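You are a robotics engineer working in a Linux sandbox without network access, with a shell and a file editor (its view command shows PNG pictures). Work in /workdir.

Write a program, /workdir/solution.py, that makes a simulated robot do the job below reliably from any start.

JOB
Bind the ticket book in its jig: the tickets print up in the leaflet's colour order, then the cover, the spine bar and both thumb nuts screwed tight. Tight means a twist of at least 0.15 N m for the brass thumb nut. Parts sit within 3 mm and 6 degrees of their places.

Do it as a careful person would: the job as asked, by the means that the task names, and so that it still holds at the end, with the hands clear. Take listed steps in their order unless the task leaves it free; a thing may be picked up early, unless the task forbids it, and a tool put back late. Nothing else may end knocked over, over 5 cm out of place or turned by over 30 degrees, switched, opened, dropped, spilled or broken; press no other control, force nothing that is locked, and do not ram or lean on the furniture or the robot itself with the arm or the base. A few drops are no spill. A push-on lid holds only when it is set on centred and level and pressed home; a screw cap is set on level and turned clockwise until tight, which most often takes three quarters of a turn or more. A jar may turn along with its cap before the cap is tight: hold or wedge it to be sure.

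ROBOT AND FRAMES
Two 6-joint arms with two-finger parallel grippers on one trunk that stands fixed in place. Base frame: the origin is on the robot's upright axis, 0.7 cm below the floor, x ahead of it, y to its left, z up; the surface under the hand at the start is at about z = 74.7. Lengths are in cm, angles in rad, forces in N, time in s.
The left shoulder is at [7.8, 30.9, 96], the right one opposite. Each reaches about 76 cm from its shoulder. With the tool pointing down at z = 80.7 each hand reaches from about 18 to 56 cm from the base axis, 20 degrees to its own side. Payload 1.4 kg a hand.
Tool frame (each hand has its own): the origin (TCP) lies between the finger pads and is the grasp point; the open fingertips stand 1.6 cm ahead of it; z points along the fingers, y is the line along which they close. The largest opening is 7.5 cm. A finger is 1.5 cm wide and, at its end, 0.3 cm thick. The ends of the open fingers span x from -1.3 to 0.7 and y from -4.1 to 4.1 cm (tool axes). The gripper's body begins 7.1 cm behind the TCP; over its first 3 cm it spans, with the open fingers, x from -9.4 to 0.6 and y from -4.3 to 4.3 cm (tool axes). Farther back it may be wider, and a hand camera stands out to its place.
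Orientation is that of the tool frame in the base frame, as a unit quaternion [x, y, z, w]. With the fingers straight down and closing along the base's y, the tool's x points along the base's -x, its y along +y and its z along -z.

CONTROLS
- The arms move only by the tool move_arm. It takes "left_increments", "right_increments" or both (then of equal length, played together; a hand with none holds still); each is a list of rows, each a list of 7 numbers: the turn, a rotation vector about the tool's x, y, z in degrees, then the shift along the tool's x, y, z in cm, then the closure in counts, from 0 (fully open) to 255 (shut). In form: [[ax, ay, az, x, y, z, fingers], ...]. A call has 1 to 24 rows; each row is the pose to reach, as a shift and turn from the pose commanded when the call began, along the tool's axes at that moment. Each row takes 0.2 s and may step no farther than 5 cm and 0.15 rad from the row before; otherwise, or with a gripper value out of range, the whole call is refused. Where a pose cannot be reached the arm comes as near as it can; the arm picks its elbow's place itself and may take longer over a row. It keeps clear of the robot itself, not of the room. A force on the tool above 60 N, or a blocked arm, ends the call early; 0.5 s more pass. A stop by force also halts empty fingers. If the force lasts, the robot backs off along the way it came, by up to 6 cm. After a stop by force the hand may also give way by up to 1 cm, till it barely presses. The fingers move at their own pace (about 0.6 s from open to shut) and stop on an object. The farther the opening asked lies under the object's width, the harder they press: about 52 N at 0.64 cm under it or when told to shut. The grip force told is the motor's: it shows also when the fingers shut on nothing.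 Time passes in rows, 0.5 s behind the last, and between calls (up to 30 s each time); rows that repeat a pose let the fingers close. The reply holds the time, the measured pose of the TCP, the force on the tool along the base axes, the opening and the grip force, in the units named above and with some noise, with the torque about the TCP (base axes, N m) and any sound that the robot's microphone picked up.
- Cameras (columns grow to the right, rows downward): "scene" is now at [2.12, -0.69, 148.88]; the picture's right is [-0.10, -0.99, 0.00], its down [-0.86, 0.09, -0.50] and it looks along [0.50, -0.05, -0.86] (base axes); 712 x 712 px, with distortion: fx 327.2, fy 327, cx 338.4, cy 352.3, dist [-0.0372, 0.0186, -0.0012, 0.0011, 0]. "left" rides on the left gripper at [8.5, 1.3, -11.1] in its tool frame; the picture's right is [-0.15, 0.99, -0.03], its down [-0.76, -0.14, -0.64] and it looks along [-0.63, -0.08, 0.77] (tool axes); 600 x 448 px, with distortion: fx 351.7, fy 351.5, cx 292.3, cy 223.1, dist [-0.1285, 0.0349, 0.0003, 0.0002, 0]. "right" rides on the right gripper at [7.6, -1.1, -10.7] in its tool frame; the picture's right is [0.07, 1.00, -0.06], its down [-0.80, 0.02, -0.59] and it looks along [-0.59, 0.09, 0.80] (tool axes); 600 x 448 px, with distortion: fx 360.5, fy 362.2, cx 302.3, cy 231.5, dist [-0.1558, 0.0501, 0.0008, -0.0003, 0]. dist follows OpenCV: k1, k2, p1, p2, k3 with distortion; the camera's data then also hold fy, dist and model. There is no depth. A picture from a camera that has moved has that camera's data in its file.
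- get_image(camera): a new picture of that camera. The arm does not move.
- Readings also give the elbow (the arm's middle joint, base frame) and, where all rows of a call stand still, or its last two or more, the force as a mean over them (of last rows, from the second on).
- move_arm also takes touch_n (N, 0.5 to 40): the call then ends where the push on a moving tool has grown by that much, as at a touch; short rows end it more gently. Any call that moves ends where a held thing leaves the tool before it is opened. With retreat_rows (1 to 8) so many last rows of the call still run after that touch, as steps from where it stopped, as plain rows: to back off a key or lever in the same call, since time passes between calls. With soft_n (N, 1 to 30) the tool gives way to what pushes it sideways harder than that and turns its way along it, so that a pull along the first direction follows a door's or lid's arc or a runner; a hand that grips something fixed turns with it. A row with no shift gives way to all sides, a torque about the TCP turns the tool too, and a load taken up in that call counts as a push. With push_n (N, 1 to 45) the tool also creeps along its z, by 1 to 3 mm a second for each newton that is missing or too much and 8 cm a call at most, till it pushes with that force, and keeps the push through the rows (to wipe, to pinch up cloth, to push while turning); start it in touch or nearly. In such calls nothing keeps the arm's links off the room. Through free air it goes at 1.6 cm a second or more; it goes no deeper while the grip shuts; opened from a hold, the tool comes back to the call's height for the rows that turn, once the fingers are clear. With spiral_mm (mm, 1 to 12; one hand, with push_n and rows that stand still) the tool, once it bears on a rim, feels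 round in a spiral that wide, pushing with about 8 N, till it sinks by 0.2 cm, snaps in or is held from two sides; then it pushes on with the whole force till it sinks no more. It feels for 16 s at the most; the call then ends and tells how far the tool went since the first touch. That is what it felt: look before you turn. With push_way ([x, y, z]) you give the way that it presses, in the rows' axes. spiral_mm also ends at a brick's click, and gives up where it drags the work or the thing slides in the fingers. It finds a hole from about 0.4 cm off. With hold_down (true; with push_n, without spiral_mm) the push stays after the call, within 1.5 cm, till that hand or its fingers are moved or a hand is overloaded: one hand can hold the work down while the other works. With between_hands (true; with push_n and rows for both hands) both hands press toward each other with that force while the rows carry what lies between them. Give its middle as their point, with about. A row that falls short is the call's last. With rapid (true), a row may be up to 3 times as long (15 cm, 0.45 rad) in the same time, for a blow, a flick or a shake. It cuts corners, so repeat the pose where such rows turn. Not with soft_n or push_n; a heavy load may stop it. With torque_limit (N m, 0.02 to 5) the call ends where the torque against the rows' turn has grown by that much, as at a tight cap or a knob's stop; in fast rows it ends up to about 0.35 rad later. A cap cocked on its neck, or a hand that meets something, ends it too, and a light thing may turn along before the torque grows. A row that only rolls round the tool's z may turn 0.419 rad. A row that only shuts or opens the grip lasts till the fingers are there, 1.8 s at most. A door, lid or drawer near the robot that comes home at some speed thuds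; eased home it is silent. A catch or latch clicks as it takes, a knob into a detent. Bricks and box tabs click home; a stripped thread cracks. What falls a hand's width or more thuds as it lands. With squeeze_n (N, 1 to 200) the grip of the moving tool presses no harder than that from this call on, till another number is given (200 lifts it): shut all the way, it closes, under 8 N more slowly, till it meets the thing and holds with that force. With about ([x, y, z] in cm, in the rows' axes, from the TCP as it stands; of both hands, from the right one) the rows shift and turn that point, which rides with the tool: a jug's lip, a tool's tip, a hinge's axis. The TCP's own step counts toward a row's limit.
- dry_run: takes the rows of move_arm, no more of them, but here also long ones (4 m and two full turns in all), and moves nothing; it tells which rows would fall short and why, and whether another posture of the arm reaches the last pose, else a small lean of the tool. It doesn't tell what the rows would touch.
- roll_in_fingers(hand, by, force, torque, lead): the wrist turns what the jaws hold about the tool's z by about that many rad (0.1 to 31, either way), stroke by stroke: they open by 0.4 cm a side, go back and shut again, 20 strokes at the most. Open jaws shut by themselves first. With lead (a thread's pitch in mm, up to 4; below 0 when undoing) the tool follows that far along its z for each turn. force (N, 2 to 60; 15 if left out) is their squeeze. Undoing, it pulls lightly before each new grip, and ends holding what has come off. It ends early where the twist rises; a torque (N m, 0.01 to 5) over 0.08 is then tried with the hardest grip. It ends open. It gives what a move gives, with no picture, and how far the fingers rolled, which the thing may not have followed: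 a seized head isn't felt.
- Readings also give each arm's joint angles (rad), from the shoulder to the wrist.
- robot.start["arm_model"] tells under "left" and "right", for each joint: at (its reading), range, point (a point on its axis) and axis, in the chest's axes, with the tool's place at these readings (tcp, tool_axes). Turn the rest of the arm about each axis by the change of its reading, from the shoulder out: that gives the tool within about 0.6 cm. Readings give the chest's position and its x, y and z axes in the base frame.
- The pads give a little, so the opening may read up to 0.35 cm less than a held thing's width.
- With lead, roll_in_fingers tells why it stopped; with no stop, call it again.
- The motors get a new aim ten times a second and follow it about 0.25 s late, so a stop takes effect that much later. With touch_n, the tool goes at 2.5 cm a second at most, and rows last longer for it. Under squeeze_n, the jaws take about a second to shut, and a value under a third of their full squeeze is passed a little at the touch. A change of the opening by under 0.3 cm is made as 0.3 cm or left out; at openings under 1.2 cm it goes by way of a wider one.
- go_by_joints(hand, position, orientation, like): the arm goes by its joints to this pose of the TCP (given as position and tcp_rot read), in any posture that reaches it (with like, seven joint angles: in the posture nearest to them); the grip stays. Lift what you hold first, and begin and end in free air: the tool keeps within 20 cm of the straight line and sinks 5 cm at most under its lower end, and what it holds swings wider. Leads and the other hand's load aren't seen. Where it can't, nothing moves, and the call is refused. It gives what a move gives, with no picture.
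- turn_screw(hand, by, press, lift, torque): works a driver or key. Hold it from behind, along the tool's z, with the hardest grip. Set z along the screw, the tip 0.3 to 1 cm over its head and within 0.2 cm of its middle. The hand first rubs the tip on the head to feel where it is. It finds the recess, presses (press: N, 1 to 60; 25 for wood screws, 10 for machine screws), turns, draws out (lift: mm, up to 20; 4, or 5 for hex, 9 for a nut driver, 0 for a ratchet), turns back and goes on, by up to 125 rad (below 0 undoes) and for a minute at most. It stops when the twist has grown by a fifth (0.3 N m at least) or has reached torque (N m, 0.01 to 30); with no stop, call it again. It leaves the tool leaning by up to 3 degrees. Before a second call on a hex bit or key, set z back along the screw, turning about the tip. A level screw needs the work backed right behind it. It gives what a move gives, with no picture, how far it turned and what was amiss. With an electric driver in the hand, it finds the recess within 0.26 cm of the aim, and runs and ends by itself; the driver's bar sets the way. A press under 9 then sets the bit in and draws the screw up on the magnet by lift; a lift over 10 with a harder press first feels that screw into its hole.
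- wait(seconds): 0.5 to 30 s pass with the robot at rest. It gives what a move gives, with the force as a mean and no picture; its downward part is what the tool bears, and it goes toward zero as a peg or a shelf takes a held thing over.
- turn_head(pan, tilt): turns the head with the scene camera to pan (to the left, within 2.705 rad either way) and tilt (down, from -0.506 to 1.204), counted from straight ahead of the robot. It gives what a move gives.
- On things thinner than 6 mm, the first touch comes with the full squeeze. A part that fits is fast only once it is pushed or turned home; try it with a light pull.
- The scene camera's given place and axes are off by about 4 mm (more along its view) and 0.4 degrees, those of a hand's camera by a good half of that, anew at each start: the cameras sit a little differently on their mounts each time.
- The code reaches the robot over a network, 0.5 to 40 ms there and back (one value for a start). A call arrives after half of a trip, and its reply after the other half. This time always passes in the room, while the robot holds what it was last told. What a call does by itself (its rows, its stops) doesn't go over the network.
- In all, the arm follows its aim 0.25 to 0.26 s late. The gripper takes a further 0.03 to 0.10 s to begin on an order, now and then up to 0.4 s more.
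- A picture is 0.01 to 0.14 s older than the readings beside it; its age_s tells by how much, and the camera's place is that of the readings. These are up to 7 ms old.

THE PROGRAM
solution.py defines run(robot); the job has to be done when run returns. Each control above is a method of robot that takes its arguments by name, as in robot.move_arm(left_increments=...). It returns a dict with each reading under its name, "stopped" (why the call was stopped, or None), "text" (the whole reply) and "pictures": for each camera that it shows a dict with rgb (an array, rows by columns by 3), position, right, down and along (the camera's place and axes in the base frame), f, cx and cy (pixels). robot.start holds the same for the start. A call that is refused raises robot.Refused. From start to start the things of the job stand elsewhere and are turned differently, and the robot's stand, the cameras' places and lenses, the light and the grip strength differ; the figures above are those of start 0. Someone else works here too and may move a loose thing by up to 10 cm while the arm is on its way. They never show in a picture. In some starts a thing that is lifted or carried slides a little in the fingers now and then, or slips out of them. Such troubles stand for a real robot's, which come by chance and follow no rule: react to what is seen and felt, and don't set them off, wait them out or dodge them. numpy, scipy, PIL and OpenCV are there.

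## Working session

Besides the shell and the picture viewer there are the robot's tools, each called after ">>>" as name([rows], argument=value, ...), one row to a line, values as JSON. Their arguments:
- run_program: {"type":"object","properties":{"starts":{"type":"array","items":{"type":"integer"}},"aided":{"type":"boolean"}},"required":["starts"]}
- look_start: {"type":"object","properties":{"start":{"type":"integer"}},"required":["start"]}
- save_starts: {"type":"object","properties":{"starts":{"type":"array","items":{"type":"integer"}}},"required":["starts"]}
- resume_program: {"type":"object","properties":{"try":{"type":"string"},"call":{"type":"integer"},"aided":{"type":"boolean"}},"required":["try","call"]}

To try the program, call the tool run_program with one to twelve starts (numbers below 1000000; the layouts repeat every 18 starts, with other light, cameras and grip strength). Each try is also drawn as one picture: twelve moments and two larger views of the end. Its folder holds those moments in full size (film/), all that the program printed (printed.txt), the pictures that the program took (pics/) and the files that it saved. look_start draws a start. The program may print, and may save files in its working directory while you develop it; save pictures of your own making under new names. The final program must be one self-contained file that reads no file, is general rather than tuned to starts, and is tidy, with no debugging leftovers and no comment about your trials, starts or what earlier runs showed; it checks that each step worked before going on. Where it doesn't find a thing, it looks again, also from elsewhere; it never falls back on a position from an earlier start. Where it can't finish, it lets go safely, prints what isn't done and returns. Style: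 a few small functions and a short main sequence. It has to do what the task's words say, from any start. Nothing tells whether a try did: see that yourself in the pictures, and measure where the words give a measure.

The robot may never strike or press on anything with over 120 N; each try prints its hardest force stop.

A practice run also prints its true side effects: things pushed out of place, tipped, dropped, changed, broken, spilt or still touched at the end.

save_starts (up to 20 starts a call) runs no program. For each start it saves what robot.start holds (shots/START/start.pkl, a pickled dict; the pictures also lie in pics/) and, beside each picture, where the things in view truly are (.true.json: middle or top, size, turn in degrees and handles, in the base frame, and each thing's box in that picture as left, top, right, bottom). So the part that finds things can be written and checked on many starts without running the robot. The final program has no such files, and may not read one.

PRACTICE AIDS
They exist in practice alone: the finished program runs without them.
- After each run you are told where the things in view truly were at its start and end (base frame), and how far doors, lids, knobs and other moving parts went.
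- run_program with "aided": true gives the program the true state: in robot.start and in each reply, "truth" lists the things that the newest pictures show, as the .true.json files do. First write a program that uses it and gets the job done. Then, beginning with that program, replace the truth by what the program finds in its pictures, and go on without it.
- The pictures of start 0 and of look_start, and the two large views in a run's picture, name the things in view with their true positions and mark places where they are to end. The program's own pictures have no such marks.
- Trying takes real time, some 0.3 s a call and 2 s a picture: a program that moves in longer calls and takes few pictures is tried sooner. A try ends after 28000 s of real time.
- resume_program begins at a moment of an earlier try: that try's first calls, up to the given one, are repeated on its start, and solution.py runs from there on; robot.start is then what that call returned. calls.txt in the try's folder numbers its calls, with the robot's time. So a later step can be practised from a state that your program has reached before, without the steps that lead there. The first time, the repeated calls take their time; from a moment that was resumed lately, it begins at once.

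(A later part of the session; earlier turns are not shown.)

```bash
cd /workdir; cat src/70_bench* src/80_plan*
```

```text
# ---------------------------------------------------------------- the workplace

class Bench:
    """The robot at its work: both arms, the board, the leaflet, the latest overview and what is held."""

    def __init__(self, robot):
        self.robot = robot
        self.overview = self.order = self.leaflet = self.hold = None
        self.board = find_board(View(robot.start["pictures"]["scene"])) or Board(45, 0, BOARD_HEIGHT, 0, 1)
        self.arms = [Arm(robot, hand, self.board) for hand in ("left", "right")]

    def take(self, arm):
        """Parks every arm but this one."""
        for other in self.arms:
            if other is not arm:
                park(other)

    def look(self):
        """A picture of the whole board, with the hands out of the way."""
        self.take(None)
        self.overview = View(self.robot.get_image(camera="scene")["pictures"]["scene"])
        return self.place_overview()

    def place_overview(self):
        self.overview.pose = self.board.from_base(self.overview.read)
        self.overview.bare, self.overview.board_colour = board_pixels(self.overview)
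        return self.overview

    def get_ready(self):
        """Finds the board, reads the leaflet and calibrates the arms."""
        for head in (None, (0, 0.9), (0.3, 0.75), (-0.3, 0.75)):
            if head:
                self.robot.turn_head(pan=head[0], tilt=head[1])
            board = find_board(self.look())
            leaflet = board and read_leaflet(self.overview, board)
            if leaflet:
                break
        else:
            raise Trouble("the board and its leaflet can't be made out")
        self.board, (self.order, self.leaflet) = board, leaflet
        for arm in self.arms:
            arm.board = board
        calibrate(self.arms, [survey(arm, self.place_overview()) for arm in self.arms])

    def leaflet_gap(self, points):
        """How many cm points lie in front of the leaflet, or beside it."""
        local = apply(inverse(self.leaflet) @ self.board.pose, points * self.board.cell)
        return np.maximum(-local[..., 0], abs(local[..., 1]) - 24)

    def strain(self, arm, pose):
        """A cost of a tool pose: 0 where it is easy, infinite where it is out of reach or the hand would touch."""
        points = apply(pose, HAND / arm.board.cell)
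        over_jig = np.all(abs(points[:, :2] - POSTS.mean(0)[:2]) < [6, 9], axis=1)
        in_base = apply(arm.board.pose, points * arm.board.cell)
        gaps = np.r_[points[:, 2] - np.where(over_jig, POSTS[0, 2] + 1, JIG_WALL + 0.5),
                     in_base[:, 0] - np.where(in_base[:, 2] > 88, 12, 16), self.leaflet_gap(points) - 1.5]
        q, reach = backward(arm.side, arm.board.to_base(pose))
        q = q - arm.offsets
        room = min(gaps.min(), reach - 0.3, 10 * np.min(q - JOINT_RANGE[0]), 10 * np.min(JOINT_RANGE[1] - q))
        return np.inf if room < 0.05 else 8 * max(1 - room, 0) ** 3 + 0.1 * abs(q[5])


def bearing(arm, place):
    """The yaw at which the hand's camera faces away from the arm's shoulder."""
    way = place - arm.board.from_base(frame(origin=ARM_BASE * [1, arm.side, 1]))[:3, 3]
    return np.degrees(np.arctan2(way[1], way[0]))


def scout(bench, place, aside=0.0, distance=21.0):
    """A hand camera's view of a place, from as nearly above as the nearer arm can get."""
    arm = bench.arms[int(bench.board.to_base(frame(origin=place))[1, 3] < 0)]
    camera = arm.camera_in_tool()
    aim = frame(origin=-apply(camera, distance * unit(np.array([0, -0.2, 1]))))
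    poses = [raised(hand_pose(place, bearing(arm, place), lean, aside) @ aim, TRAVEL_HEIGHT)
             for lean in (22, 30, 10, 0, -10, -20)]
    pose = next((p for p in poses if bench.strain(arm, p) < 1), poses[-1])
    bench.take(arm)
    arm.grip(7.5)
    arm.travel(within_reach(arm, pose))
    return arm.look()


def measure(view, part, guess):
    """The pose of a part that should be lying near a guess, or None."""
    if part.kind == "nut":
        pose, score = fit_nut([view], guess, (1.2, 1.2, 0, 0, 0), (13, 13, 1, 1, 1))
        dev("  nut measured", pose[:3, 3], round(score, 2))  # DEV
        return pose if score > 0.4 else None
    pose = recognise(view, part, guess)
    if pose is None or view.fits[0].max() < 1.5: dev("  measured", part.name, view.fits[0], dev_pose(view.fits[1]), pose is not None or getattr(view, "colours", 0))  # DEV
    dev_mark(part, view.fits[1] if pose is None else pose)  # DEV
    return pose


def measure_nut(bench, view, guess):
    """A nut's pose from two views, which also tell its height and whether it lies flat; or None."""
    views = [view, scout(bench, guess[:3, 3], aside=28, distance=19)]
    guess = shifted(guess, z=0.3)
    flat, flat_score = fit_nut(views, guess, (1.2, 1.2, 2, 0, 0), (13, 13, 13, 1, 1), hole=0.25)
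    free, free_score = fit_nut(views, flat @ frame(turn("x", 45), [0, -0.35, -0.15]), (0.6, 0.6, 0.75, 45, 165),
                               (7, 7, 7, 5, 12), hole=0.25)
    dev("  nut flat", flat[:3, 3], round(flat_score, 2), "free", dev_pose(free), round(free_score, 2))  # DEV
    if max(flat_score, free_score) < 0.6:
        return None
    sunk = floor_under(flat[:3, 3]) + 1 - flat[2, 3]
    return shifted(flat, z=sunk * (abs(sunk) < 0.4)) if flat_score > free_score - 0.06 else free


def find(bench, part):
    """Looks for a part where it last was, where the overview suggests it, and then all over the board."""
    def sighted(view, heights=(0.7,) if part.kind == "nut" else (0.7, part.level + 0.8), least=0.3):
        return [pose for pose in sightings(view, part, heights, least) if bench.leaflet_gap(pose[:3, 3]) > 1.5]

    def places():
        if part.pose is not None:
            yield part.pose[:3, 3]
        for pose in sighted(bench.look(), (0.7,), 0.12)[:3]:
            yield pose[:3, 3]
        for y, x in product((0, 17, 34, -17, -34), (-12, 0, 13)):
            yield np.array([x, y, 0.0])

    for place in places():
        view = scout(bench, place)
        for guess in sighted(view)[:2]:
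            if np.linalg.norm(guess[:2, 3] - place[:2]) > 5:
                view, place = scout(bench, guess[:3, 3]), guess[:3, 3]
                guess = min(sighted(view) or [guess], key=lambda pose: np.linalg.norm(pose[:3, 3] - place))
            dev("  sighted", part.name, dev_pose(guess))  # DEV
            part.pose = measure_nut(bench, view, guess) if part.kind == "nut" else measure(view, part, guess)
            if part.pose is not None:
                return view
    raise Trouble(f"the {part.name} is nowhere to be seen")


# ---------------------------------------------------------------- choosing a hand and a grasp

# A grasp closes across a part's width, `shift` from its middle, with the camera toward one end (`way`).
# For a far part the jaws may be askew and tipped outward.
Grasp = namedtuple("Grasp", "arm way lean shift skew tip", defaults=(0, 0, 0))
Move = namedtuple("Move", "cost grasp start goal final")


def opening_for(part, grasp):
    """How wide the jaws open to take a part, in cm."""
    skew = np.radians(abs(grasp.skew))
    return min(part.width * grasp.arm.board.cell / np.cos(skew) + 1.2 * np.tan(skew) + (1.1 if grasp.tip else 1.9), 7.5)


def fingertips(arm, tool, opening):
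    return apply(tool, np.concatenate([outline[3:6] for outline in finger_outline(opening)]) / arm.board.cell)


def grip_depth(part, pose, grasp):
    """How far the fingertips go below the middle of a part; farthest for a card that has air under its edges."""
    edges = apply(pose, [[side * part.width / 2, grasp.shift, -part.thick / 2] for side in (1, -1)])
    below = part.thick / 2 - 0.22
    if part.is_card:
        below = np.ptp(edges[:, 2]) / 2 + (0.6 if edges[:, 2].min() < RAIL_TOP + 0.2 else 0.1)
    return min(below + 0.02 * abs(grasp.tip), edges[:, 2].mean() - floor_under(edges).max() - 0.12)


def grasp_pose(part, pose, grasp):
    """The tool pose that takes a part."""
    centre, depth = apply(pose, [0, grasp.shift, -part.thick / 2]), grip_depth(part, pose, grasp)
    across = np.degrees(np.arctan2(pose[1, 0], pose[0, 0]))
    tool = hand_pose((0, 0, 0), across + grasp.way + grasp.skew, grasp.lean, grasp.tip)
    tips = fingertips(grasp.arm, tool, opening_for(part, grasp))
    pad = apply(tool, [-0.011 * grasp.lean - 0.1, 0, FINGER[3, 2] / grasp.arm.board.cell - 0.7 * depth])
    return shifted(tool, *(centre - [pad[0], pad[1], depth + tips[:, 2].min()]))


def gripped(part, pose, grasp):
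    """The part's pose in the tool's frame, once the jaws have closed on it; askew, they turn a narrow part."""
    pivot, turned = frame(origin=(0, grasp.shift, 0)), frame(turn("z", 0 if part.is_card else grasp.skew))
    return inverse(grasp_pose(part, pose, grasp)) @ pose @ pivot @ turned @ inverse(pivot)


def clutter(view, points):
    """The share of the points that don't show bare board behind them."""
    pixels = view.project(points)
    return np.mean(np.where(view.sees(pixels), 1 - sample(view.bare, pixels), 0.3))


def take_cost(bench, part, pose, grasp, view=None):
    """The cost of taking a part with a grasp, and which of its twin poses that is for."""
    options = []
    for twin in part.twins(pose):
        cost = bench.strain(grasp.arm, grasp_pose(part, twin, grasp)) + abs(grasp.skew) / 12 + abs(grasp.tip) / 3
        if view is not None and cost < np.inf:
            beside = [[side * (part.width / 2 + gap), grasp.shift + y, 0]
                      for side in (1, -1) for gap in (0.6, 1.0, 1.4) for y in (-1, -0.5, 0, 0.5, 1)]
            cost += 6 * clutter(view, apply(twin, beside))
        options.append((cost, twin))
    return min(options, key=first)


def finish(bench, part, arm, held):
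    """The cost of bringing a held part onto the posts, and the part's pose as it meets them.

    Where the arm is too short for a level part, the part goes on with its near edge hanging a little."""
    options = []
    for hang in {"nut": (0,), "bar": (0, 2, 4, 6)}.get(part.kind, (0, 2, 4, 6, 8, 10, 13)):
        pose = frame(turn("y", -hang), part.posts.mean(0)) @ frame(origin=-part.mouth)
        for twin in part.twins(pose):
            ends = [twin, twin @ frame(turn("z", -FIRST_TURN))] if part.kind == "nut" else [twin]
            strain = max(bench.strain(arm, shifted(end, z=0.3) @ inverse(held)) for end in ends)
            options.append(((hang / 3) ** 1.5 + strain, twin))
    return min(options, key=first)


def lay_down(bench, part, arm, held, spot):
    """The cost of laying a held part down on a spot, as level as the hand can, and the part's pose then."""
    options = []
    for twin, tilt in product(part.twins(spot), (0, 12, -12, 25, -25, 38, -38)):
        if not options or tilt ** 2 / 60 < min(cost for cost, _ in options):
            pose = twin @ frame(turn("x", tilt))
            tips = fingertips(arm, pose @ inverse(held), part.width + 1)
            rise = max(spot[2, 3] - part.thick - apply(pose, part.corners)[:, 2].min(), 0.1 - tips[:, 2].min())
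            pose = shifted(pose, z=rise + 0.08)
            options.append((tilt ** 2 / 60 + bench.strain(arm, pose @ inverse(held)), pose))
    return min(options, key=first)


def stopovers(bench, part):
    """Poses in which a part can be laid down to be gripped anew, each with a cost."""
    options = []
    if part.is_card and abs(part.pose[2, 3] - RAIL_TOP - part.thick) < 0.01:
        options += [(2 + abs(yaw) / 30, frame(turn("z", half + yaw), part.pose[:3, 3]))
                    for half in (0, 180) for yaw in range(-24, 25, 8)]
    xs, ys = (np.linspace(-1, 1, count) * (size / 2 + 1.3) for count, size in ((7, part.width), (13, part.length)))
    footprint = np.array([[x, y, 0.3] for x in xs for y in ys])
    spots = []
    for x, y, yaw in product(range(-13, -1, 2), range(-12, 13, 3), (0,) if part.kind == "nut" else range(0, 180, 30)):
        pose = frame(turn("z", yaw), (x, y, part.thick))
        points = apply(pose, footprint)
        others = points[part.distance(apply(inverse(part.pose), points)) > 1] if part.pose[2, 3] < 0.9 else points
        spots.append((4 + 60 * clutter(bench.overview, others) + np.hypot(x + 6, y) / 15, pose))
    for cost, pose in sorted(spots, key=lambda spot: spot[0])[:12 if part.kind == "nut" else 40]:
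        options += [(cost, pose @ frame(turn("z", half))) for half in ((0, 180) if part.is_card else (0,))]
    return sorted(options, key=first)


def best_move(bench, part, view, grasps, plain):
    """The cheapest move with one of these grasps: onto the posts, or to a stopover for a plain grasp."""
    def finish_cost(pose, grasp):
        cost, _ = finish(bench, part, grasp.arm, gripped(part, pose, grasp))
        return cost + ((grasp.lean - 5) / 22) ** 2 + abs(grasp.shift) / 2.5

    finishes = {grasp: finish_cost(frame(origin=(0, 20, 1)), grasp) for grasp in plain}
    takes = {grasp: take_cost(bench, part, part.pose, grasp, view) for grasp in grasps}
    crooked = np.inf if tilt_of(part.pose) > 4 or in_jig(part.pose[:3, 3]) else 0
    best = min((Move(cost + finishes.get(grasp, np.inf) + crooked, grasp, start, None, True)
                for grasp, (cost, start) in takes.items()), key=first)
    firsts = sorted(((cost + ((grasp.lean - 5) / 35) ** 2 + abs(grasp.shift) / 4, grasp, start)
                     for grasp, (cost, start) in takes.items()), key=first)
    for cost, spot in stopovers(bench, part):
        if cost + firsts[0][0] + min(finishes.values()) >= best.cost:
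            break
        cost += min(take_cost(bench, part, spot, grasp)[0] + rest for grasp, rest in finishes.items() if rest < np.inf)
        for take, grasp, start in firsts:
            if cost + take < best.cost:
                give, _ = lay_down(bench, part, grasp.arm, gripped(part, start, grasp), spot)
                best = min(best, Move(cost + take + give, grasp, start, spot, False), key=first)
    return best


def plan(bench, part, view):
    """The best next move for a part; far-reaching grasps are weighed only where no plain one will do."""
    is_nut, ways = part.kind == "nut", (90, -90) if part.is_card else (90,)
    plain = [Grasp(*choice) for choice in product(bench.arms, ways, LEANS, (0,) if is_nut else (0, 1.6, -1.6))]
    move = best_move(bench, part, view, plain, plain)
    if move.cost > 12:
        shifts, skews = ((0,), (0,)) if is_nut else ((0, 2.5, -2.5), (0, 10, -10, 20, -20, 30, -30))
        tips = (0, 4, -4) if part.is_card else range(-24, 25, 2) if is_nut else range(-15, 16, 5)
        far = [Grasp(*choice) for choice in product(bench.arms, ways, (15, 25, 29, -31, -38), shifts, skews, tips)]
        move = best_move(bench, part, view, plain + far, plain)
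    if move.cost == np.inf:
        raise Trouble(f"no hand can bring the {part.name} to the posts")
    dev("plan", part.name, round(move.cost, 1), move.grasp.arm.hand, move.grasp[1:], "from", dev_pose(move.start), "to", move.final or dev_pose(move.goal))  # DEV
    return move


def turning_plan(bench, nut):
    """The grasp that turns a nut on its post farthest in one stroke, and the yaws of that stroke."""
    options = []
    for grasp in (Grasp(arm, 90, lean) for arm in bench.arms for lean in (0, 12, 24, -12, -24, -34, -44)):
        yaws = bearing(grasp.arm, nut.posts[0]) - grasp.way + np.arange(112.5, -113, -7.5)
        easy = [bench.strain(grasp.arm, grasp_pose(nut, nut.home @ frame(turn("z", yaw)), grasp)) < 0.4 for yaw in yaws]
        runs = np.split(yaws, np.flatnonzero(np.logical_not(easy)))
        stroke = max(runs, key=len)[1:]
        stroke = stroke[max(len(stroke) - STROKE_ROWS, 0) // 2:][:STROKE_ROWS]
        options.append((len(stroke) - abs(grasp.lean) / 8, grasp, stroke))
    return max(options, key=first)[1:]
```

```bash
cd /workdir; cat src/40_board* src/50_parts* src/55_find*; cat my/devlib.py my/devtail.py
```

```text
# ---------------------------------------------------------------- the board

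class Board:
    """The board's frame, counted in cells of its grid: x away from the robot, y to the left, z up from its top."""

    def __init__(self, x, y, z, yaw, cell):
        self.values = np.array([x, y, z, yaw, cell])
        self.pose, self.cell = frame(turn("z", yaw), (x, y, z)), cell

    def from_base(self, pose):
        local = inverse(self.pose) @ pose
        return frame(local[:3, :3], local[:3, 3] / self.cell)

    def to_base(self, pose):
        return self.pose @ frame(pose[:3, :3], pose[:3, 3] * self.cell)


def floor_under(points):
    return np.where(np.all(abs(points[..., :2]) < BOARD / 2 + 0.3, axis=-1), 0.0, TABLE_TOP)


def in_jig(place):
    return bool(abs(place[0] - 5) < 4 and abs(place[1]) < 7)


def best_on_lattice(score, centre, reach, counts, rounds):
    """The best of a lattice of candidates, which is laid ever finer round the best so far."""
    centre, reach, counts = np.array(centre, float), np.array(reach, float), np.array(counts)
    for _ in range(rounds):
        axes = [c + r * np.linspace(-1, 1, n) for c, r, n in zip(centre, reach, counts)]
        lattice = np.stack(np.meshgrid(*axes), -1).reshape(-1, len(axes))
        scores = np.concatenate([score(batch) for batch in np.array_split(lattice, len(lattice) // 2000 + 1)])
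        centre, reach, counts = lattice[scores.argmax()], 2.6 * reach / np.maximum(counts - 1, 5), np.minimum(counts, 7)
    return centre, scores.max()


def find_board(view):
    """Finds the grey board on the wooden table in a scene picture, or None."""
    view.pose = view.read
    warmth, _, _ = view.from_above(view.log[..., 0] - view.log[..., 2], (50, 0), (60, 100), 0.25, BOARD_HEIGHT)
    t = np.linspace(-0.95, 0.95, 12)
    rim = np.concatenate([np.c_[np.full(12, s), t][:, ::flip] for flip in (1, -1) for s in (1, -1)])
    outward = np.trunc(rim) @ [1, 1j]
    rim = rim * BOARD / 2 @ [1, 1j]

    def contrast(candidates, gap):
        x, y, yaw, cell = candidates.T[..., None]
        outer, inner = (4 * (x + 10 + 1j * (y + 100) + np.exp(1j * np.radians(yaw)) * (rim * cell + g * outward))
                        for g in (gap, -gap))
        outer, inner = (sample(warmth, np.stack([z.imag, z.real], -1)) for z in (outer, inner))
        return np.clip(outer - inner, -0.1, 0.45).mean(1)

    rough, _ = best_on_lattice(lambda c: contrast(c, 2.2), (45, 0, 0, 0.96), (18, 26, 24, 0.04), (19, 27, 17, 3), 2)
    (x, y, yaw, cell), score = best_on_lattice(lambda c: contrast(c, 0.5), rough, (1.6, 2, 2, 0.04), (9,) * 4, 3)
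    return Board(x, y, BOARD_HEIGHT, yaw, cell) if score > 0.15 else None


# ---------------------------------------------------------------- finding parts in pictures

class Part:
    """A part of the book. Its frame lies in the middle of its top face, y along it, x toward its holes."""

    def __init__(self, name, posts, level):
        self.name, self.kind, self.posts, self.level = name, name if name in SIZES else "ticket", posts, level
        self.width, self.length, self.thick, hole_x = SIZES[self.kind]
        self.is_card = self.kind in ("ticket", "cover")
        self.holes = posts - posts.mean(0) + [hole_x, 0, 0]
        self.home = frame(origin=[*(posts[0] - self.holes[0])[:2], level + self.thick])
        self.mouth = self.holes.mean(0) - [0, 0, self.thick]
        self.corners = np.array(list(product((-0.5, 0.5), (-0.5, 0.5), (-1, 0)))) * [self.width, self.length, self.thick]
        self.pose = None
        along = np.linspace(-1, 1, 28) * (self.length / 2 - 0.4)
        across = [x for x in np.linspace(-1, 1, 14) * (self.width / 2 - 0.3)
                  if self.kind != "ticket" or abs(x - NOTCH_X) > 0.75]
        rim = np.array([p for s in (1, -1) for p in [[s * self.width / 2, y, 0] for y in along]
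                        + [[x, s * self.length / 2, 0] for x in across]])
        outward = np.trunc(rim / [self.width, self.length, 1] * 2.001)
        self.rim = np.concatenate([rim] + [hole + circle(16) * HOLE_RADIUS for hole in self.holes])
        self.outward = np.concatenate([outward] + [-circle(16)] * len(self.holes))
        self.on_hole = np.arange(len(self.rim)) >= len(rim)
        self.plain = np.array([[hole_x, y, 0] for y in along if abs(abs(y) - POSTS[1, 1]) > 0.6])

    def distance(self, points):
        """How far points, given in the part's frame, lie outside its outline."""
        if self.kind == "nut":
            return np.hypot(points[..., 0], points[..., 1]) - self.width / 2
        return np.maximum(abs(points[..., 0]) - self.width / 2, abs(points[..., 1]) - self.length / 2)

    def twins(self, pose):
        """The poses that come to the same for this part."""
        step = 360 if self.is_card else 10 if self.kind == "nut" and tilt_of(pose) < 1 else 180
        return [pose @ frame(turn("z", angle)) for angle in range(0, 360, step)]


def circle(count):
    angles = np.linspace(0, 2 * np.pi, count, endpoint=False)
    return np.c_[np.cos(angles), np.sin(angles), 0 * angles]


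def describe_colour(relative):
    """Hue (degrees), saturation and brightness of log colours taken relative to a grey."""
    a, b = relative @ np.array([2, -1, -1]) / 6 ** 0.5, relative @ np.array([0, 1, -1]) / 2 ** 0.5
    return np.stack([np.degrees(np.arctan2(b, a)), np.hypot(a, b), relative.mean(-1)], -1)


def colour_gap(colours, wanted):
    hue = (colours[..., 0] - wanted[0] + 180) % 360 - 180
    saturation = np.log((colours[..., 1] + 0.02) / wanted[1])
    return np.hypot(hue / (8 + 2.5 / wanted[1]), saturation / 0.45)


def silhouette(view, part, pose):
    """The points of a part's outline as this camera sees it, and how sharply each can be told."""
    eye = apply(inverse(pose), view.pose[:3, 3])
    foot = part.rim - [0, 0, part.thick]
    side = np.linalg.norm(np.cross(unit(part.rim - eye), unit(foot - eye)), axis=1) * view.lens[0, 0]
    side *= np.maximum((unit((eye - part.rim) * [1, 1, 0]) * part.outward).sum(1), 0) * ~part.on_hole
    if part.thick > 0.5:
        return np.where(side[:, None] > 0, foot, part.rim), np.where(side > 0, 0.5, 1.0)
    return part.rim, 1 / (1 + (side / 1.5) ** 2)


def find_edges(view, part, pose, points, reach):
    """Looks across each outline point for the place where the part's colour ends."""
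    pixels = view.project(apply(pose, points))
    along = unit(view.project(apply(pose, points + 0.01 * np.cross(part.outward, [0, 0, 1]))) - pixels)
    normals = np.c_[along[:, 1], -along[:, 0]]
    steps = np.arange(-reach - 3, reach + 8.1, 0.5)
    lines = pixels[:, None] + steps[:, None] * normals[:, None]
    profile = np.mean([sample(view.rgb, lines + shift * along[:, None]) for shift in (-1, 0, 1)], 0)
    plain = view.project(apply(pose, part.plain))
    plain = plain[view.sees(plain)] if view.sees(plain).any() else plain
    off = np.log(profile + 8) - np.median(sample(view.log, plain), 0)
    alike = 1 / (1 + (np.linalg.norm(chroma(off), axis=2) / 0.12) ** 2)
    change = np.linalg.norm(profile[:, 4:] - profile[:, :-4], axis=2)
    if part.thick > 0.5:
        tint_change = 150 * np.linalg.norm(chroma(off[:, 4:] - off[:, :-4]), axis=2)
        change = np.where(part.on_hole[:, None], change, np.hypot(0.3 * change, tint_change))
    # A printed line has the same colour on both sides; an edge has not.
    differs = ramp(np.linalg.norm(off[:, 22:] - off[:, :-22], axis=2), 0.03, 0.25)
    ends = np.where(part.on_hole[:, None], 1.0, (1.2 - np.maximum(alike[:, 12:-10], alike[:, 22:])) * (differs + 0.1))
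    merit = np.sqrt(change[:, 4:-14]) * alike[:, 1:-21] * ends / (1 + 0.5 * (steps[6:-16] / reach) ** 2)
    window = merit.argmax(1)[:, None] + np.arange(9)
    peak = np.take_along_axis(change, window, 1)
    mass = np.maximum(peak - 0.6 * peak.max(1, keepdims=True), 1e-6)
    found = pixels + normals * ((steps[2:-2][window] * mass).sum(1) / mass.sum(1))[:, None]
    inside, ends = (np.take_along_axis(values, window[:, :1], 1)[:, 0] for values in (alike, ends))
    clear = ramp(peak.max(1), 5, 16) * ramp(inside, 0.05, 0.3) * ramp(ends, 0.15, 0.5)
    return found, normals, view.sees(pixels, 4), clear


def fit_part(view, part, guess, freedom, reaches=(9, 5, 3, 2)):
    """Fits a part's pose to a picture. `freedom` bounds each shift and turn along the part's own axes.

    Gives the pose and, for each outline point, 1 where it lies on an edge, 0 where not, NaN where hidden."""
    state, spread = np.zeros(7), np.r_[freedom, 0.3]

    def posed(values):
        return guess @ nudged(np.eye(4), values[:6])

    for reach in reaches:
        points, sharp = silhouette(view, part, posed(state))
        found, normals, seen, clear = find_edges(view, part, posed(state), points, reach)

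        def misfit(values):
            return ((view.project(apply(posed(values), points)) - found) * normals).sum(1) + values[6]

        slopes = np.array([misfit(state + 1e-4 * e) - misfit(state) for e in np.eye(7)]).T * 1e4
        for width in (reach, reach / 2, reach / 3, reach / 4):
            error = misfit(state)
            weight = seen * clear * sharp / (1 + (error / width) ** 2)
            state += np.linalg.lstsq(np.r_[slopes * weight[:, None], np.diag(1 / spread)],
                                     -np.r_[error * weight, state / spread], rcond=None)[0]
    view.fit = dict(found=found, error=misfit(state), weight=weight, bias=state[6])  # DEV
    return posed(state), np.where(seen, (abs(misfit(state)) * sharp < 1.0) & (clear > 0.3), np.nan)


def support(agreement):
    """The share of the visible outline points that lie on an edge; small where few are visible."""
    return np.nansum(agreement) / max(np.isfinite(agreement).sum(), 0.35 * len(agreement))


def brassiness(view):
    relative = blur(view.log, 0.7) - view.board_colour
    return (relative @ np.float32([0.55, 0.2, -0.75])).astype(np.float32)


def likeness(view, part):
    """How like the part each pixel is in colour."""
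    if part.kind == "nut":
        return np.clip(brassiness(view), 0, 1.2)
    colours = describe_colour(blur(view.shade, 0.8) - view.board_colour)
    dark = ramp(-colours[..., 2], -0.45, -0.1) if part.kind == "bar" else 1
    return (dark * ramp(-colour_gap(colours, COLOURS[part.name]), -1.9, -0.6)).astype(np.float32)


def sightings(view, part, heights, least, step=0.25):
    """Rough poses of a part in a picture, by its colour and outline; the likeliest comes first."""
    like, found = likeness(view, part), []
    span = np.arange(-round((part.length / 2 + 1.5) / step), round((part.length / 2 + 1.5) / step) + 1) * step
    patch = np.stack(np.meshgrid(span, span, [0], indexing="ij"), -1)[:, :, 0]
    for height in heights:
        values, points, seen = view.from_above(like, (0, 0), BOARD / 2 + 9, step, height)
        layers = np.dstack([values * seen, seen]).astype(np.float32)
        for yaw in range(0, 1 if part.kind == "nut" else 180, 10):
            local = patch @ turn("z", yaw)
            outside = part.distance(local)
            label = (part.kind == "cover") & np.all(abs(local) < [0.7, 3.8, 1], -1)
            inner, outer = (cv2.filter2D(layers, -1, zone / zone.sum(), borderType=cv2.BORDER_CONSTANT)
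                            for zone in ((outside < -0.1) & ~label, (abs(outside - 0.7) < 0.35) | label))
            score = inner[..., 0] / np.maximum(inner[..., 1], 0.6) - outer[..., 0] / np.maximum(outer[..., 1], 0.1)
            for _ in range(6):
                best = np.unravel_index(score.argmax(), score.shape)
                found.append((score[best], frame(turn("z", yaw), points[best])))
                cv2.circle(score, (int(best[1]), int(best[0])), int(2.5 / step), -1, -1)
    kept = []
    for score, pose in sorted(found, key=lambda item: -item[0]):
        apart = all(np.linalg.norm(pose[:2, 3] - other[:2, 3]) > 0.3 * part.length + 1 for other in kept)
        if score > least and apart and not (part.kind == "nut" and near_a_post(view, pose[:3, 3])):
            kept.append(pose)
    return kept


def near_a_post(view, point):
    """Whether the line of sight to a point passes the top of a post, where brass is no loose nut."""
    eye = view.pose[:3, 3]
    return np.linalg.norm(np.cross(POSTS - eye, unit(point - eye)), axis=1).min() < 1.0


def looks_right(view, part, pose):
    """Whether the thing at a pose has this part's colour and, if it is the cover, its pale label."""
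    middle = np.array([[x, y, 0] for x in (-1.6, -0.8, 0.1) for y in np.linspace(-3.8, 3.8, 20)])
    colours = []
    for points in (part.plain, middle):
        pixels = view.project(apply(pose, points))
        if view.sees(pixels).sum() < 4:
            return False
        shade = np.median(sample(view.shade, pixels[view.sees(pixels)]), 0)
        colours.append(describe_colour(shade - view.board_colour))
    gaps = {name: colour_gap(colours[0], COLOURS[name]) for name in (TICKETS if part.kind == "ticket" else [part.name])}
    labelled = colours[1][1] < 0.6 * colours[0][1] and colours[1][2] > colours[0][2] + 0.1
    view.colours = colours  # DEV
    return min(gaps, key=gaps.get) == part.name and gaps[part.name] < 2.5 and (
        not part.is_card or labelled == (part.kind == "cover"))


def recognise(view, part, guess):
    """The pose of a card or the bar near a rough guess, or None; lying flat on something, if it may be."""
    def fit(start, freedom, reaches, bonus):
        pose, agreement = fit_part(view, part, start, freedom, reaches)
        sunk = pose[2, 3] < floor_under(pose[:3, 3]) + part.thick - 0.8
        return support(agreement) + 0.5 * support(agreement[part.on_hole]) + bonus - sunk, pose

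    levels = [floor_under(guess[:3, 3])] + [RAIL_TOP] * part.is_card + [part.level] * in_jig(guess[:3, 3])
    places = [view.on_level(view.project(guess[:3, 3]), level + part.thick)[0] for level in levels]
    fits = [fit(frame(turn("z", yaw_of(guess) + half), place), FLAT, (16, 10, 6, 3, 2), 0.1)
            for place in places for half in (0, 180)[:1 + part.is_card]]
    fits += [fit(start, [1, 1, 1, 0.2, 0.2 if part.is_card else 0.003, 0.2], reaches, 0)
             for start in (max(fits, key=first)[1], guess, guess @ frame(turn("z", 180)))
             for reaches in ((8, 4, 2), (26, 18, 12, 7, 4, 2))]
    score, pose = max(fits, key=first)
    view.fits = np.array([f[0] for f in fits]), pose  # DEV
    return pose if score > 0.95 and looks_right(view, part, pose) else None


def nut_outline(view, centres, axes):
    """For nuts with these middles and axes: pixels round each outline, and the way out there."""
    sight = unit(centres[0] - view.pose[:3, 3])
    across = unit(np.cross(sight, view.pose[:3, 1]))
    outward = circle(24) @ [across, np.cross(sight, across), sight]
    along = (axes @ outward.T)[..., None]
    points = (centres[:, None] + 0.77 * unit(outward - along * axes[:, None])
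              + 0.4 * np.tanh(12 * along) * axes[:, None] + 0.1 * outward)
    return view.project(points), view.project(centres[0] + outward) - view.project(centres[0])


def hole_darkness(view, centres, axes):
    """For nuts with these middles and axes: how clearly the face that is in view shows a dark hole."""
    facing = axes @ unit(view.pose[:3, 3] - centres[0])
    holes = centres + 0.5 * np.sign(facing)[:, None] * axes
    rings = holes[:, None] + 0.5 * unit(np.cross(axes[:, None], circle(6) @ view.pose[:3, :3].T))
    red = blur(view.log[..., 0], 1.2)
    fall = sample(red, view.project(rings)) - sample(red, view.project(holes))[:, None]
    return np.tanh(fall / 0.5).mean(1) * ramp(abs(facing), 0.15, 0.4)


def fit_nut(views, guess, reach, counts, hole=0.0):
    """Fits a nut's middle, tilt and way of tilt to its outline; gives its pose and how clear the outline is.

    `hole` is the weight of the hole, which tells a nut on its face from one on its rim."""
    images = [brassiness(view) for view in views]

    def clearness(candidates, gap):
        tilt, way = np.radians(candidates[:, 3:].T)
        axes, total = np.c_[np.sin(tilt) * np.sin(way), -np.sin(tilt) * np.cos(way), np.cos(tilt)], 0
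        for view, image in zip(views, images):
            pixels, outward = nut_outline(view, candidates[:, :3], axes)
            fall = sample(image, pixels - gap * outward) - sample(image, pixels + gap * outward)
            total += np.tanh(fall / 0.35).mean(1) + (hole and hole * hole_darkness(view, candidates[:, :3], axes))
        return total / len(views)

    tilt = np.degrees(np.arctan2(guess[2, 1], guess[2, 2]))
    values = np.r_[apply(guess, [0, 0, -0.5]), tilt, np.degrees(np.arctan2(guess[1, 0], guess[0, 0]))]
    values, _ = best_on_lattice(lambda c: clearness(c, 0.22), values, reach, counts, 2)
    values, score = best_on_lattice(lambda c: clearness(c, 0.09), values, np.minimum(reach, [0.15] * 3 + [12, 20]),
                                    np.minimum(counts, 5), 3)
    return frame(turn("z", values[4]) @ turn("x", values[3]), values[:3]) @ frame(origin=[0, 0, 0.5]), score


# ---------------------------------------------------------------- the leaflet

def leaflet_pixels(view, stances, spots):
    """Pixels of spots on the leaflet (cm to the right and up) for stances: its foot, yaw and lean."""
    yaw, lean = np.radians(stances[:, 3:].T)
    right = np.c_[np.sin(yaw), -np.cos(yaw), 0 * yaw]
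    up = np.c_[np.cos(yaw) * np.sin(lean), np.sin(yaw) * np.sin(lean), np.cos(lean)]
    return view.project(stances[:, None, :3] + spots[:, :1] * right[:, None] + spots[:, 1:] * up[:, None])


def read_leaflet(view, board):
    """The ticket colours in the order of the leaflet's panels, and its pose in the base frame; or None."""
    view.pose = view.read
    panels = np.array([[8.05 * (i % 5 - 2), 22.4 - 8.5 * (i // 5)] for i in range(1, 9)])
    steps = np.array([[-2, 0.4, -1, 2.3], [2, -0.4, 2, 1.6], [-2, -1.8, -2.5, -3.7], [2, -2.6, 4, -1],
                      [-2.3, 0.3, -4.1, 0.6], [2.2, -0.4, 3.9, 0.3]])
    drawings = np.array([[-8, 5, -11, 6], [0, 4, 3, 3], [-4, 4, -7, 1.5], [-4, 6, 0, 8.3], [6, 5, 3.3, 5],
                         [18, 3, 20.4, 3], [18, 7, 17, 8.7], [-16, 21, -16, 24.5], [16.3, 14.4, 16.3, 16]])
    pairs = np.concatenate([np.tile(panel, 2) + steps for panel in panels] + [drawings] * 3)
    paper = blur(view.log, 0.7).min(2)

    def contrast(stances):
        inked, blank = (sample(paper, leaflet_pixels(view, stances, spots)) for spots in (pairs[:, :2], pairs[:, 2:]))
        return np.tanh((blank - inked) / 0.4).mean(1)

    start = [*board.to_base(frame(origin=(24, 0, 1)))[:3, 3], board.values[3], 33]
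    stance, _ = best_on_lattice(contrast, start, (12, 26, 0, 24, 0), (21, 45, 1, 13, 1), 2)
    stance, score = best_on_lattice(contrast, stance, (1.5, 1, 2, 2, 6), (5,) * 5, 3)
    costs = []
    for panel in panels[:len(TICKETS)]:
        ticket, blank = (np.median(sample(view.shade, leaflet_pixels(view, stance[None], panel + spots))[0], 0)
                         for spots in (np.linspace([-2, 0.5], [2, -0.3], 9), np.linspace([-2, 2.4], [2, 1.8], 9)))
        costs.append([colour_gap(describe_colour(ticket - blank), colour) for colour in TICKETS.values()])
        DEV.setdefault("leaf", []).append(describe_colour(ticket - blank))  # DEV
    dev("leaflet", stance, round(score, 2), np.min(costs, 1))  # DEV
    panel, ticket = linear_sum_assignment(np.square(costs))
    if score < 0.7 or np.array(costs)[panel, ticket].max() > 2:
        return None
    return [list(TICKETS)[i] for i in ticket], frame(turn("z", stance[3]) @ turn("y", stance[4]), stance[:3])

import pickle, time, re
np.set_printoptions(precision=2, suppress=True, linewidth=200)
DEV = dict(views=[], kicks=[], robot=None, calls=0, t0=time.time(), out=open("dev.txt", "w"), truth=None)
def dev(*a):
    print(f"[{DEV['calls']}]", *a, file=DEV["out"], flush=True)
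def dev_kick(arm, step, push, moved):
    DEV["kicks"].append((arm.hand, step, push, moved, arm.q))
def dev_view(arm, view, expected):
    tw = twist_between(expected, view.pose)
    if not view.placed: dev("  view NOT placed", getattr(view, "debug", {}).get("frac"))
    view.call = DEV["calls"]; view.surprise = tw
    DEV["views"].append(dict(call=DEV["calls"], hand=arm.hand, pic=DEV["pic"], pose=view.pose, placed=view.placed, mount=arm.mount, opening=arm.opening,
                             board=arm.board.values, tool=arm.tool(), q=arm.q, offsets=arm.offsets, truth=DEV["truth"], colour=view.board_colour, marks=[]))
def dev_mark(part, pose):
    if DEV["views"]: DEV["views"][-1]["marks"].append((part.name, pose))
def deg(tw): return np.r_[tw[:3], np.degrees(tw[3:])]
class Spy:
    def __init__(s, robot):
        s.r = robot; s.start = robot.start; s.Refused = robot.Refused; DEV["truth"] = robot.start.get("truth")
    def __getattr__(s, name):
        def call(**k):
            r = getattr(s.r, name)(**k); DEV["calls"] += 1
            if r.get("truth"): DEV["truth"] = r["truth"]
            if name == "get_image": DEV["pic"] = {a: b for a, b in r["pictures"][k["camera"]].items() if a != "rgb"}
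            odd = [l for l in r.get("text", "").split("\n") if l.strip() and not re.match(r"(left|right)[_ ]|time:|chest|head pan|truth", l)]
            if odd and name != "get_image" and not r.get("stopped"): dev("  TEXT", name, " / ".join(odd)[:300])
            if DEV.get("trace") and name != "get_image":
                DEV.setdefault("traces", []).append((DEV["calls"], name, k, {a: b for a, b in r.items() if a != "pictures"}))
            return r
        return call
def truth_of(board, name):
    out = []
    for x in DEV["truth"] or []:
        n = x["name"].split()
        if (n[0] if "gift" in n else n[-1]) == name:
            P = frame(turn("z", x["yaw"] + 90), x["centre"]); out.append((DEV["true_board"].from_base(P), x))
    return out
def dev_start(robot):
    b = [x for x in robot.start.get("truth") or [] if "project" in x["name"]]
    if b:
        b = b[0]; sc = b["size"][0] / 80
        DEV["true_board"] = Board(*b["centre"][:2], b["foot_top_z"][0] + sc, b["yaw"] + 90, sc); dev("true board", DEV["true_board"].values, sc)
    return Spy(robot)
def dev_end():
    dev("real time", round(time.time() - DEV["t0"]), "cpu", round(time.process_time()))
    pickle.dump(dict(views=DEV["views"], kicks=DEV["kicks"], traces=DEV.get("traces")), open("log.pkl", "wb"))
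def dev_pose(p): return f"({p[0,3]:.2f} {p[1,3]:.2f} {p[2,3]:.2f} yaw {yaw_of(p):.1f} tilt {tilt_of(p):.1f})"

def dev_step(bench, part):
    DEV.setdefault("steps", []).append(DEV["calls"])
    dev("== STEP", len(DEV["steps"]) - 1 + DEV.get("first", 0), part.name, "t", bench.arms[0].reply.get("time"), bench.arms[1].reply.get("time"), "real", round(time.time() - DEV["t0"]))
    pickle.dump(dict(order=bench.order, leaflet=bench.leaflet, board=bench.board.values,
                     arms=[(a.board.values, a.mount, a.offsets, a.kicks) for a in bench.arms]), open("cal.pkl", "wb"))
    if len(DEV["steps"]) > DEV.get("count", 99): raise SystemError("dev stop")


real_run, real_parts = run, parts_in_order
def dev_ready(bench):
    c = pickle.load(open(f"/workdir/runs/{DEV['resume']}/cal.pkl", "rb"))
    bench.order, bench.leaflet, bench.board = c["order"], c["leaflet"], Board(*c["board"])
    for a, (b, a.mount, a.offsets, a.kicks) in zip(bench.arms, c["arms"]):
        a.board = Board(*b); a.closure = int(255 * (1 - a.opening / 7.5)); a.rest()
    bench.look()
def run(robot):
    global parts_in_order
    spy = dev_start(robot)
    if DEV.get("resume"):
        spy.start = dict(spy.wait(seconds=0.5)); spy.start["pictures"] = spy.get_image(camera="scene")["pictures"]
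        Bench.get_ready = dev_ready
    parts_in_order = lambda c: real_parts(c)[DEV.get("first", 0):]
    try: real_run(spy)
    except Exception:
        import traceback; dev(traceback.format_exc())
    finally: dev_end()
```

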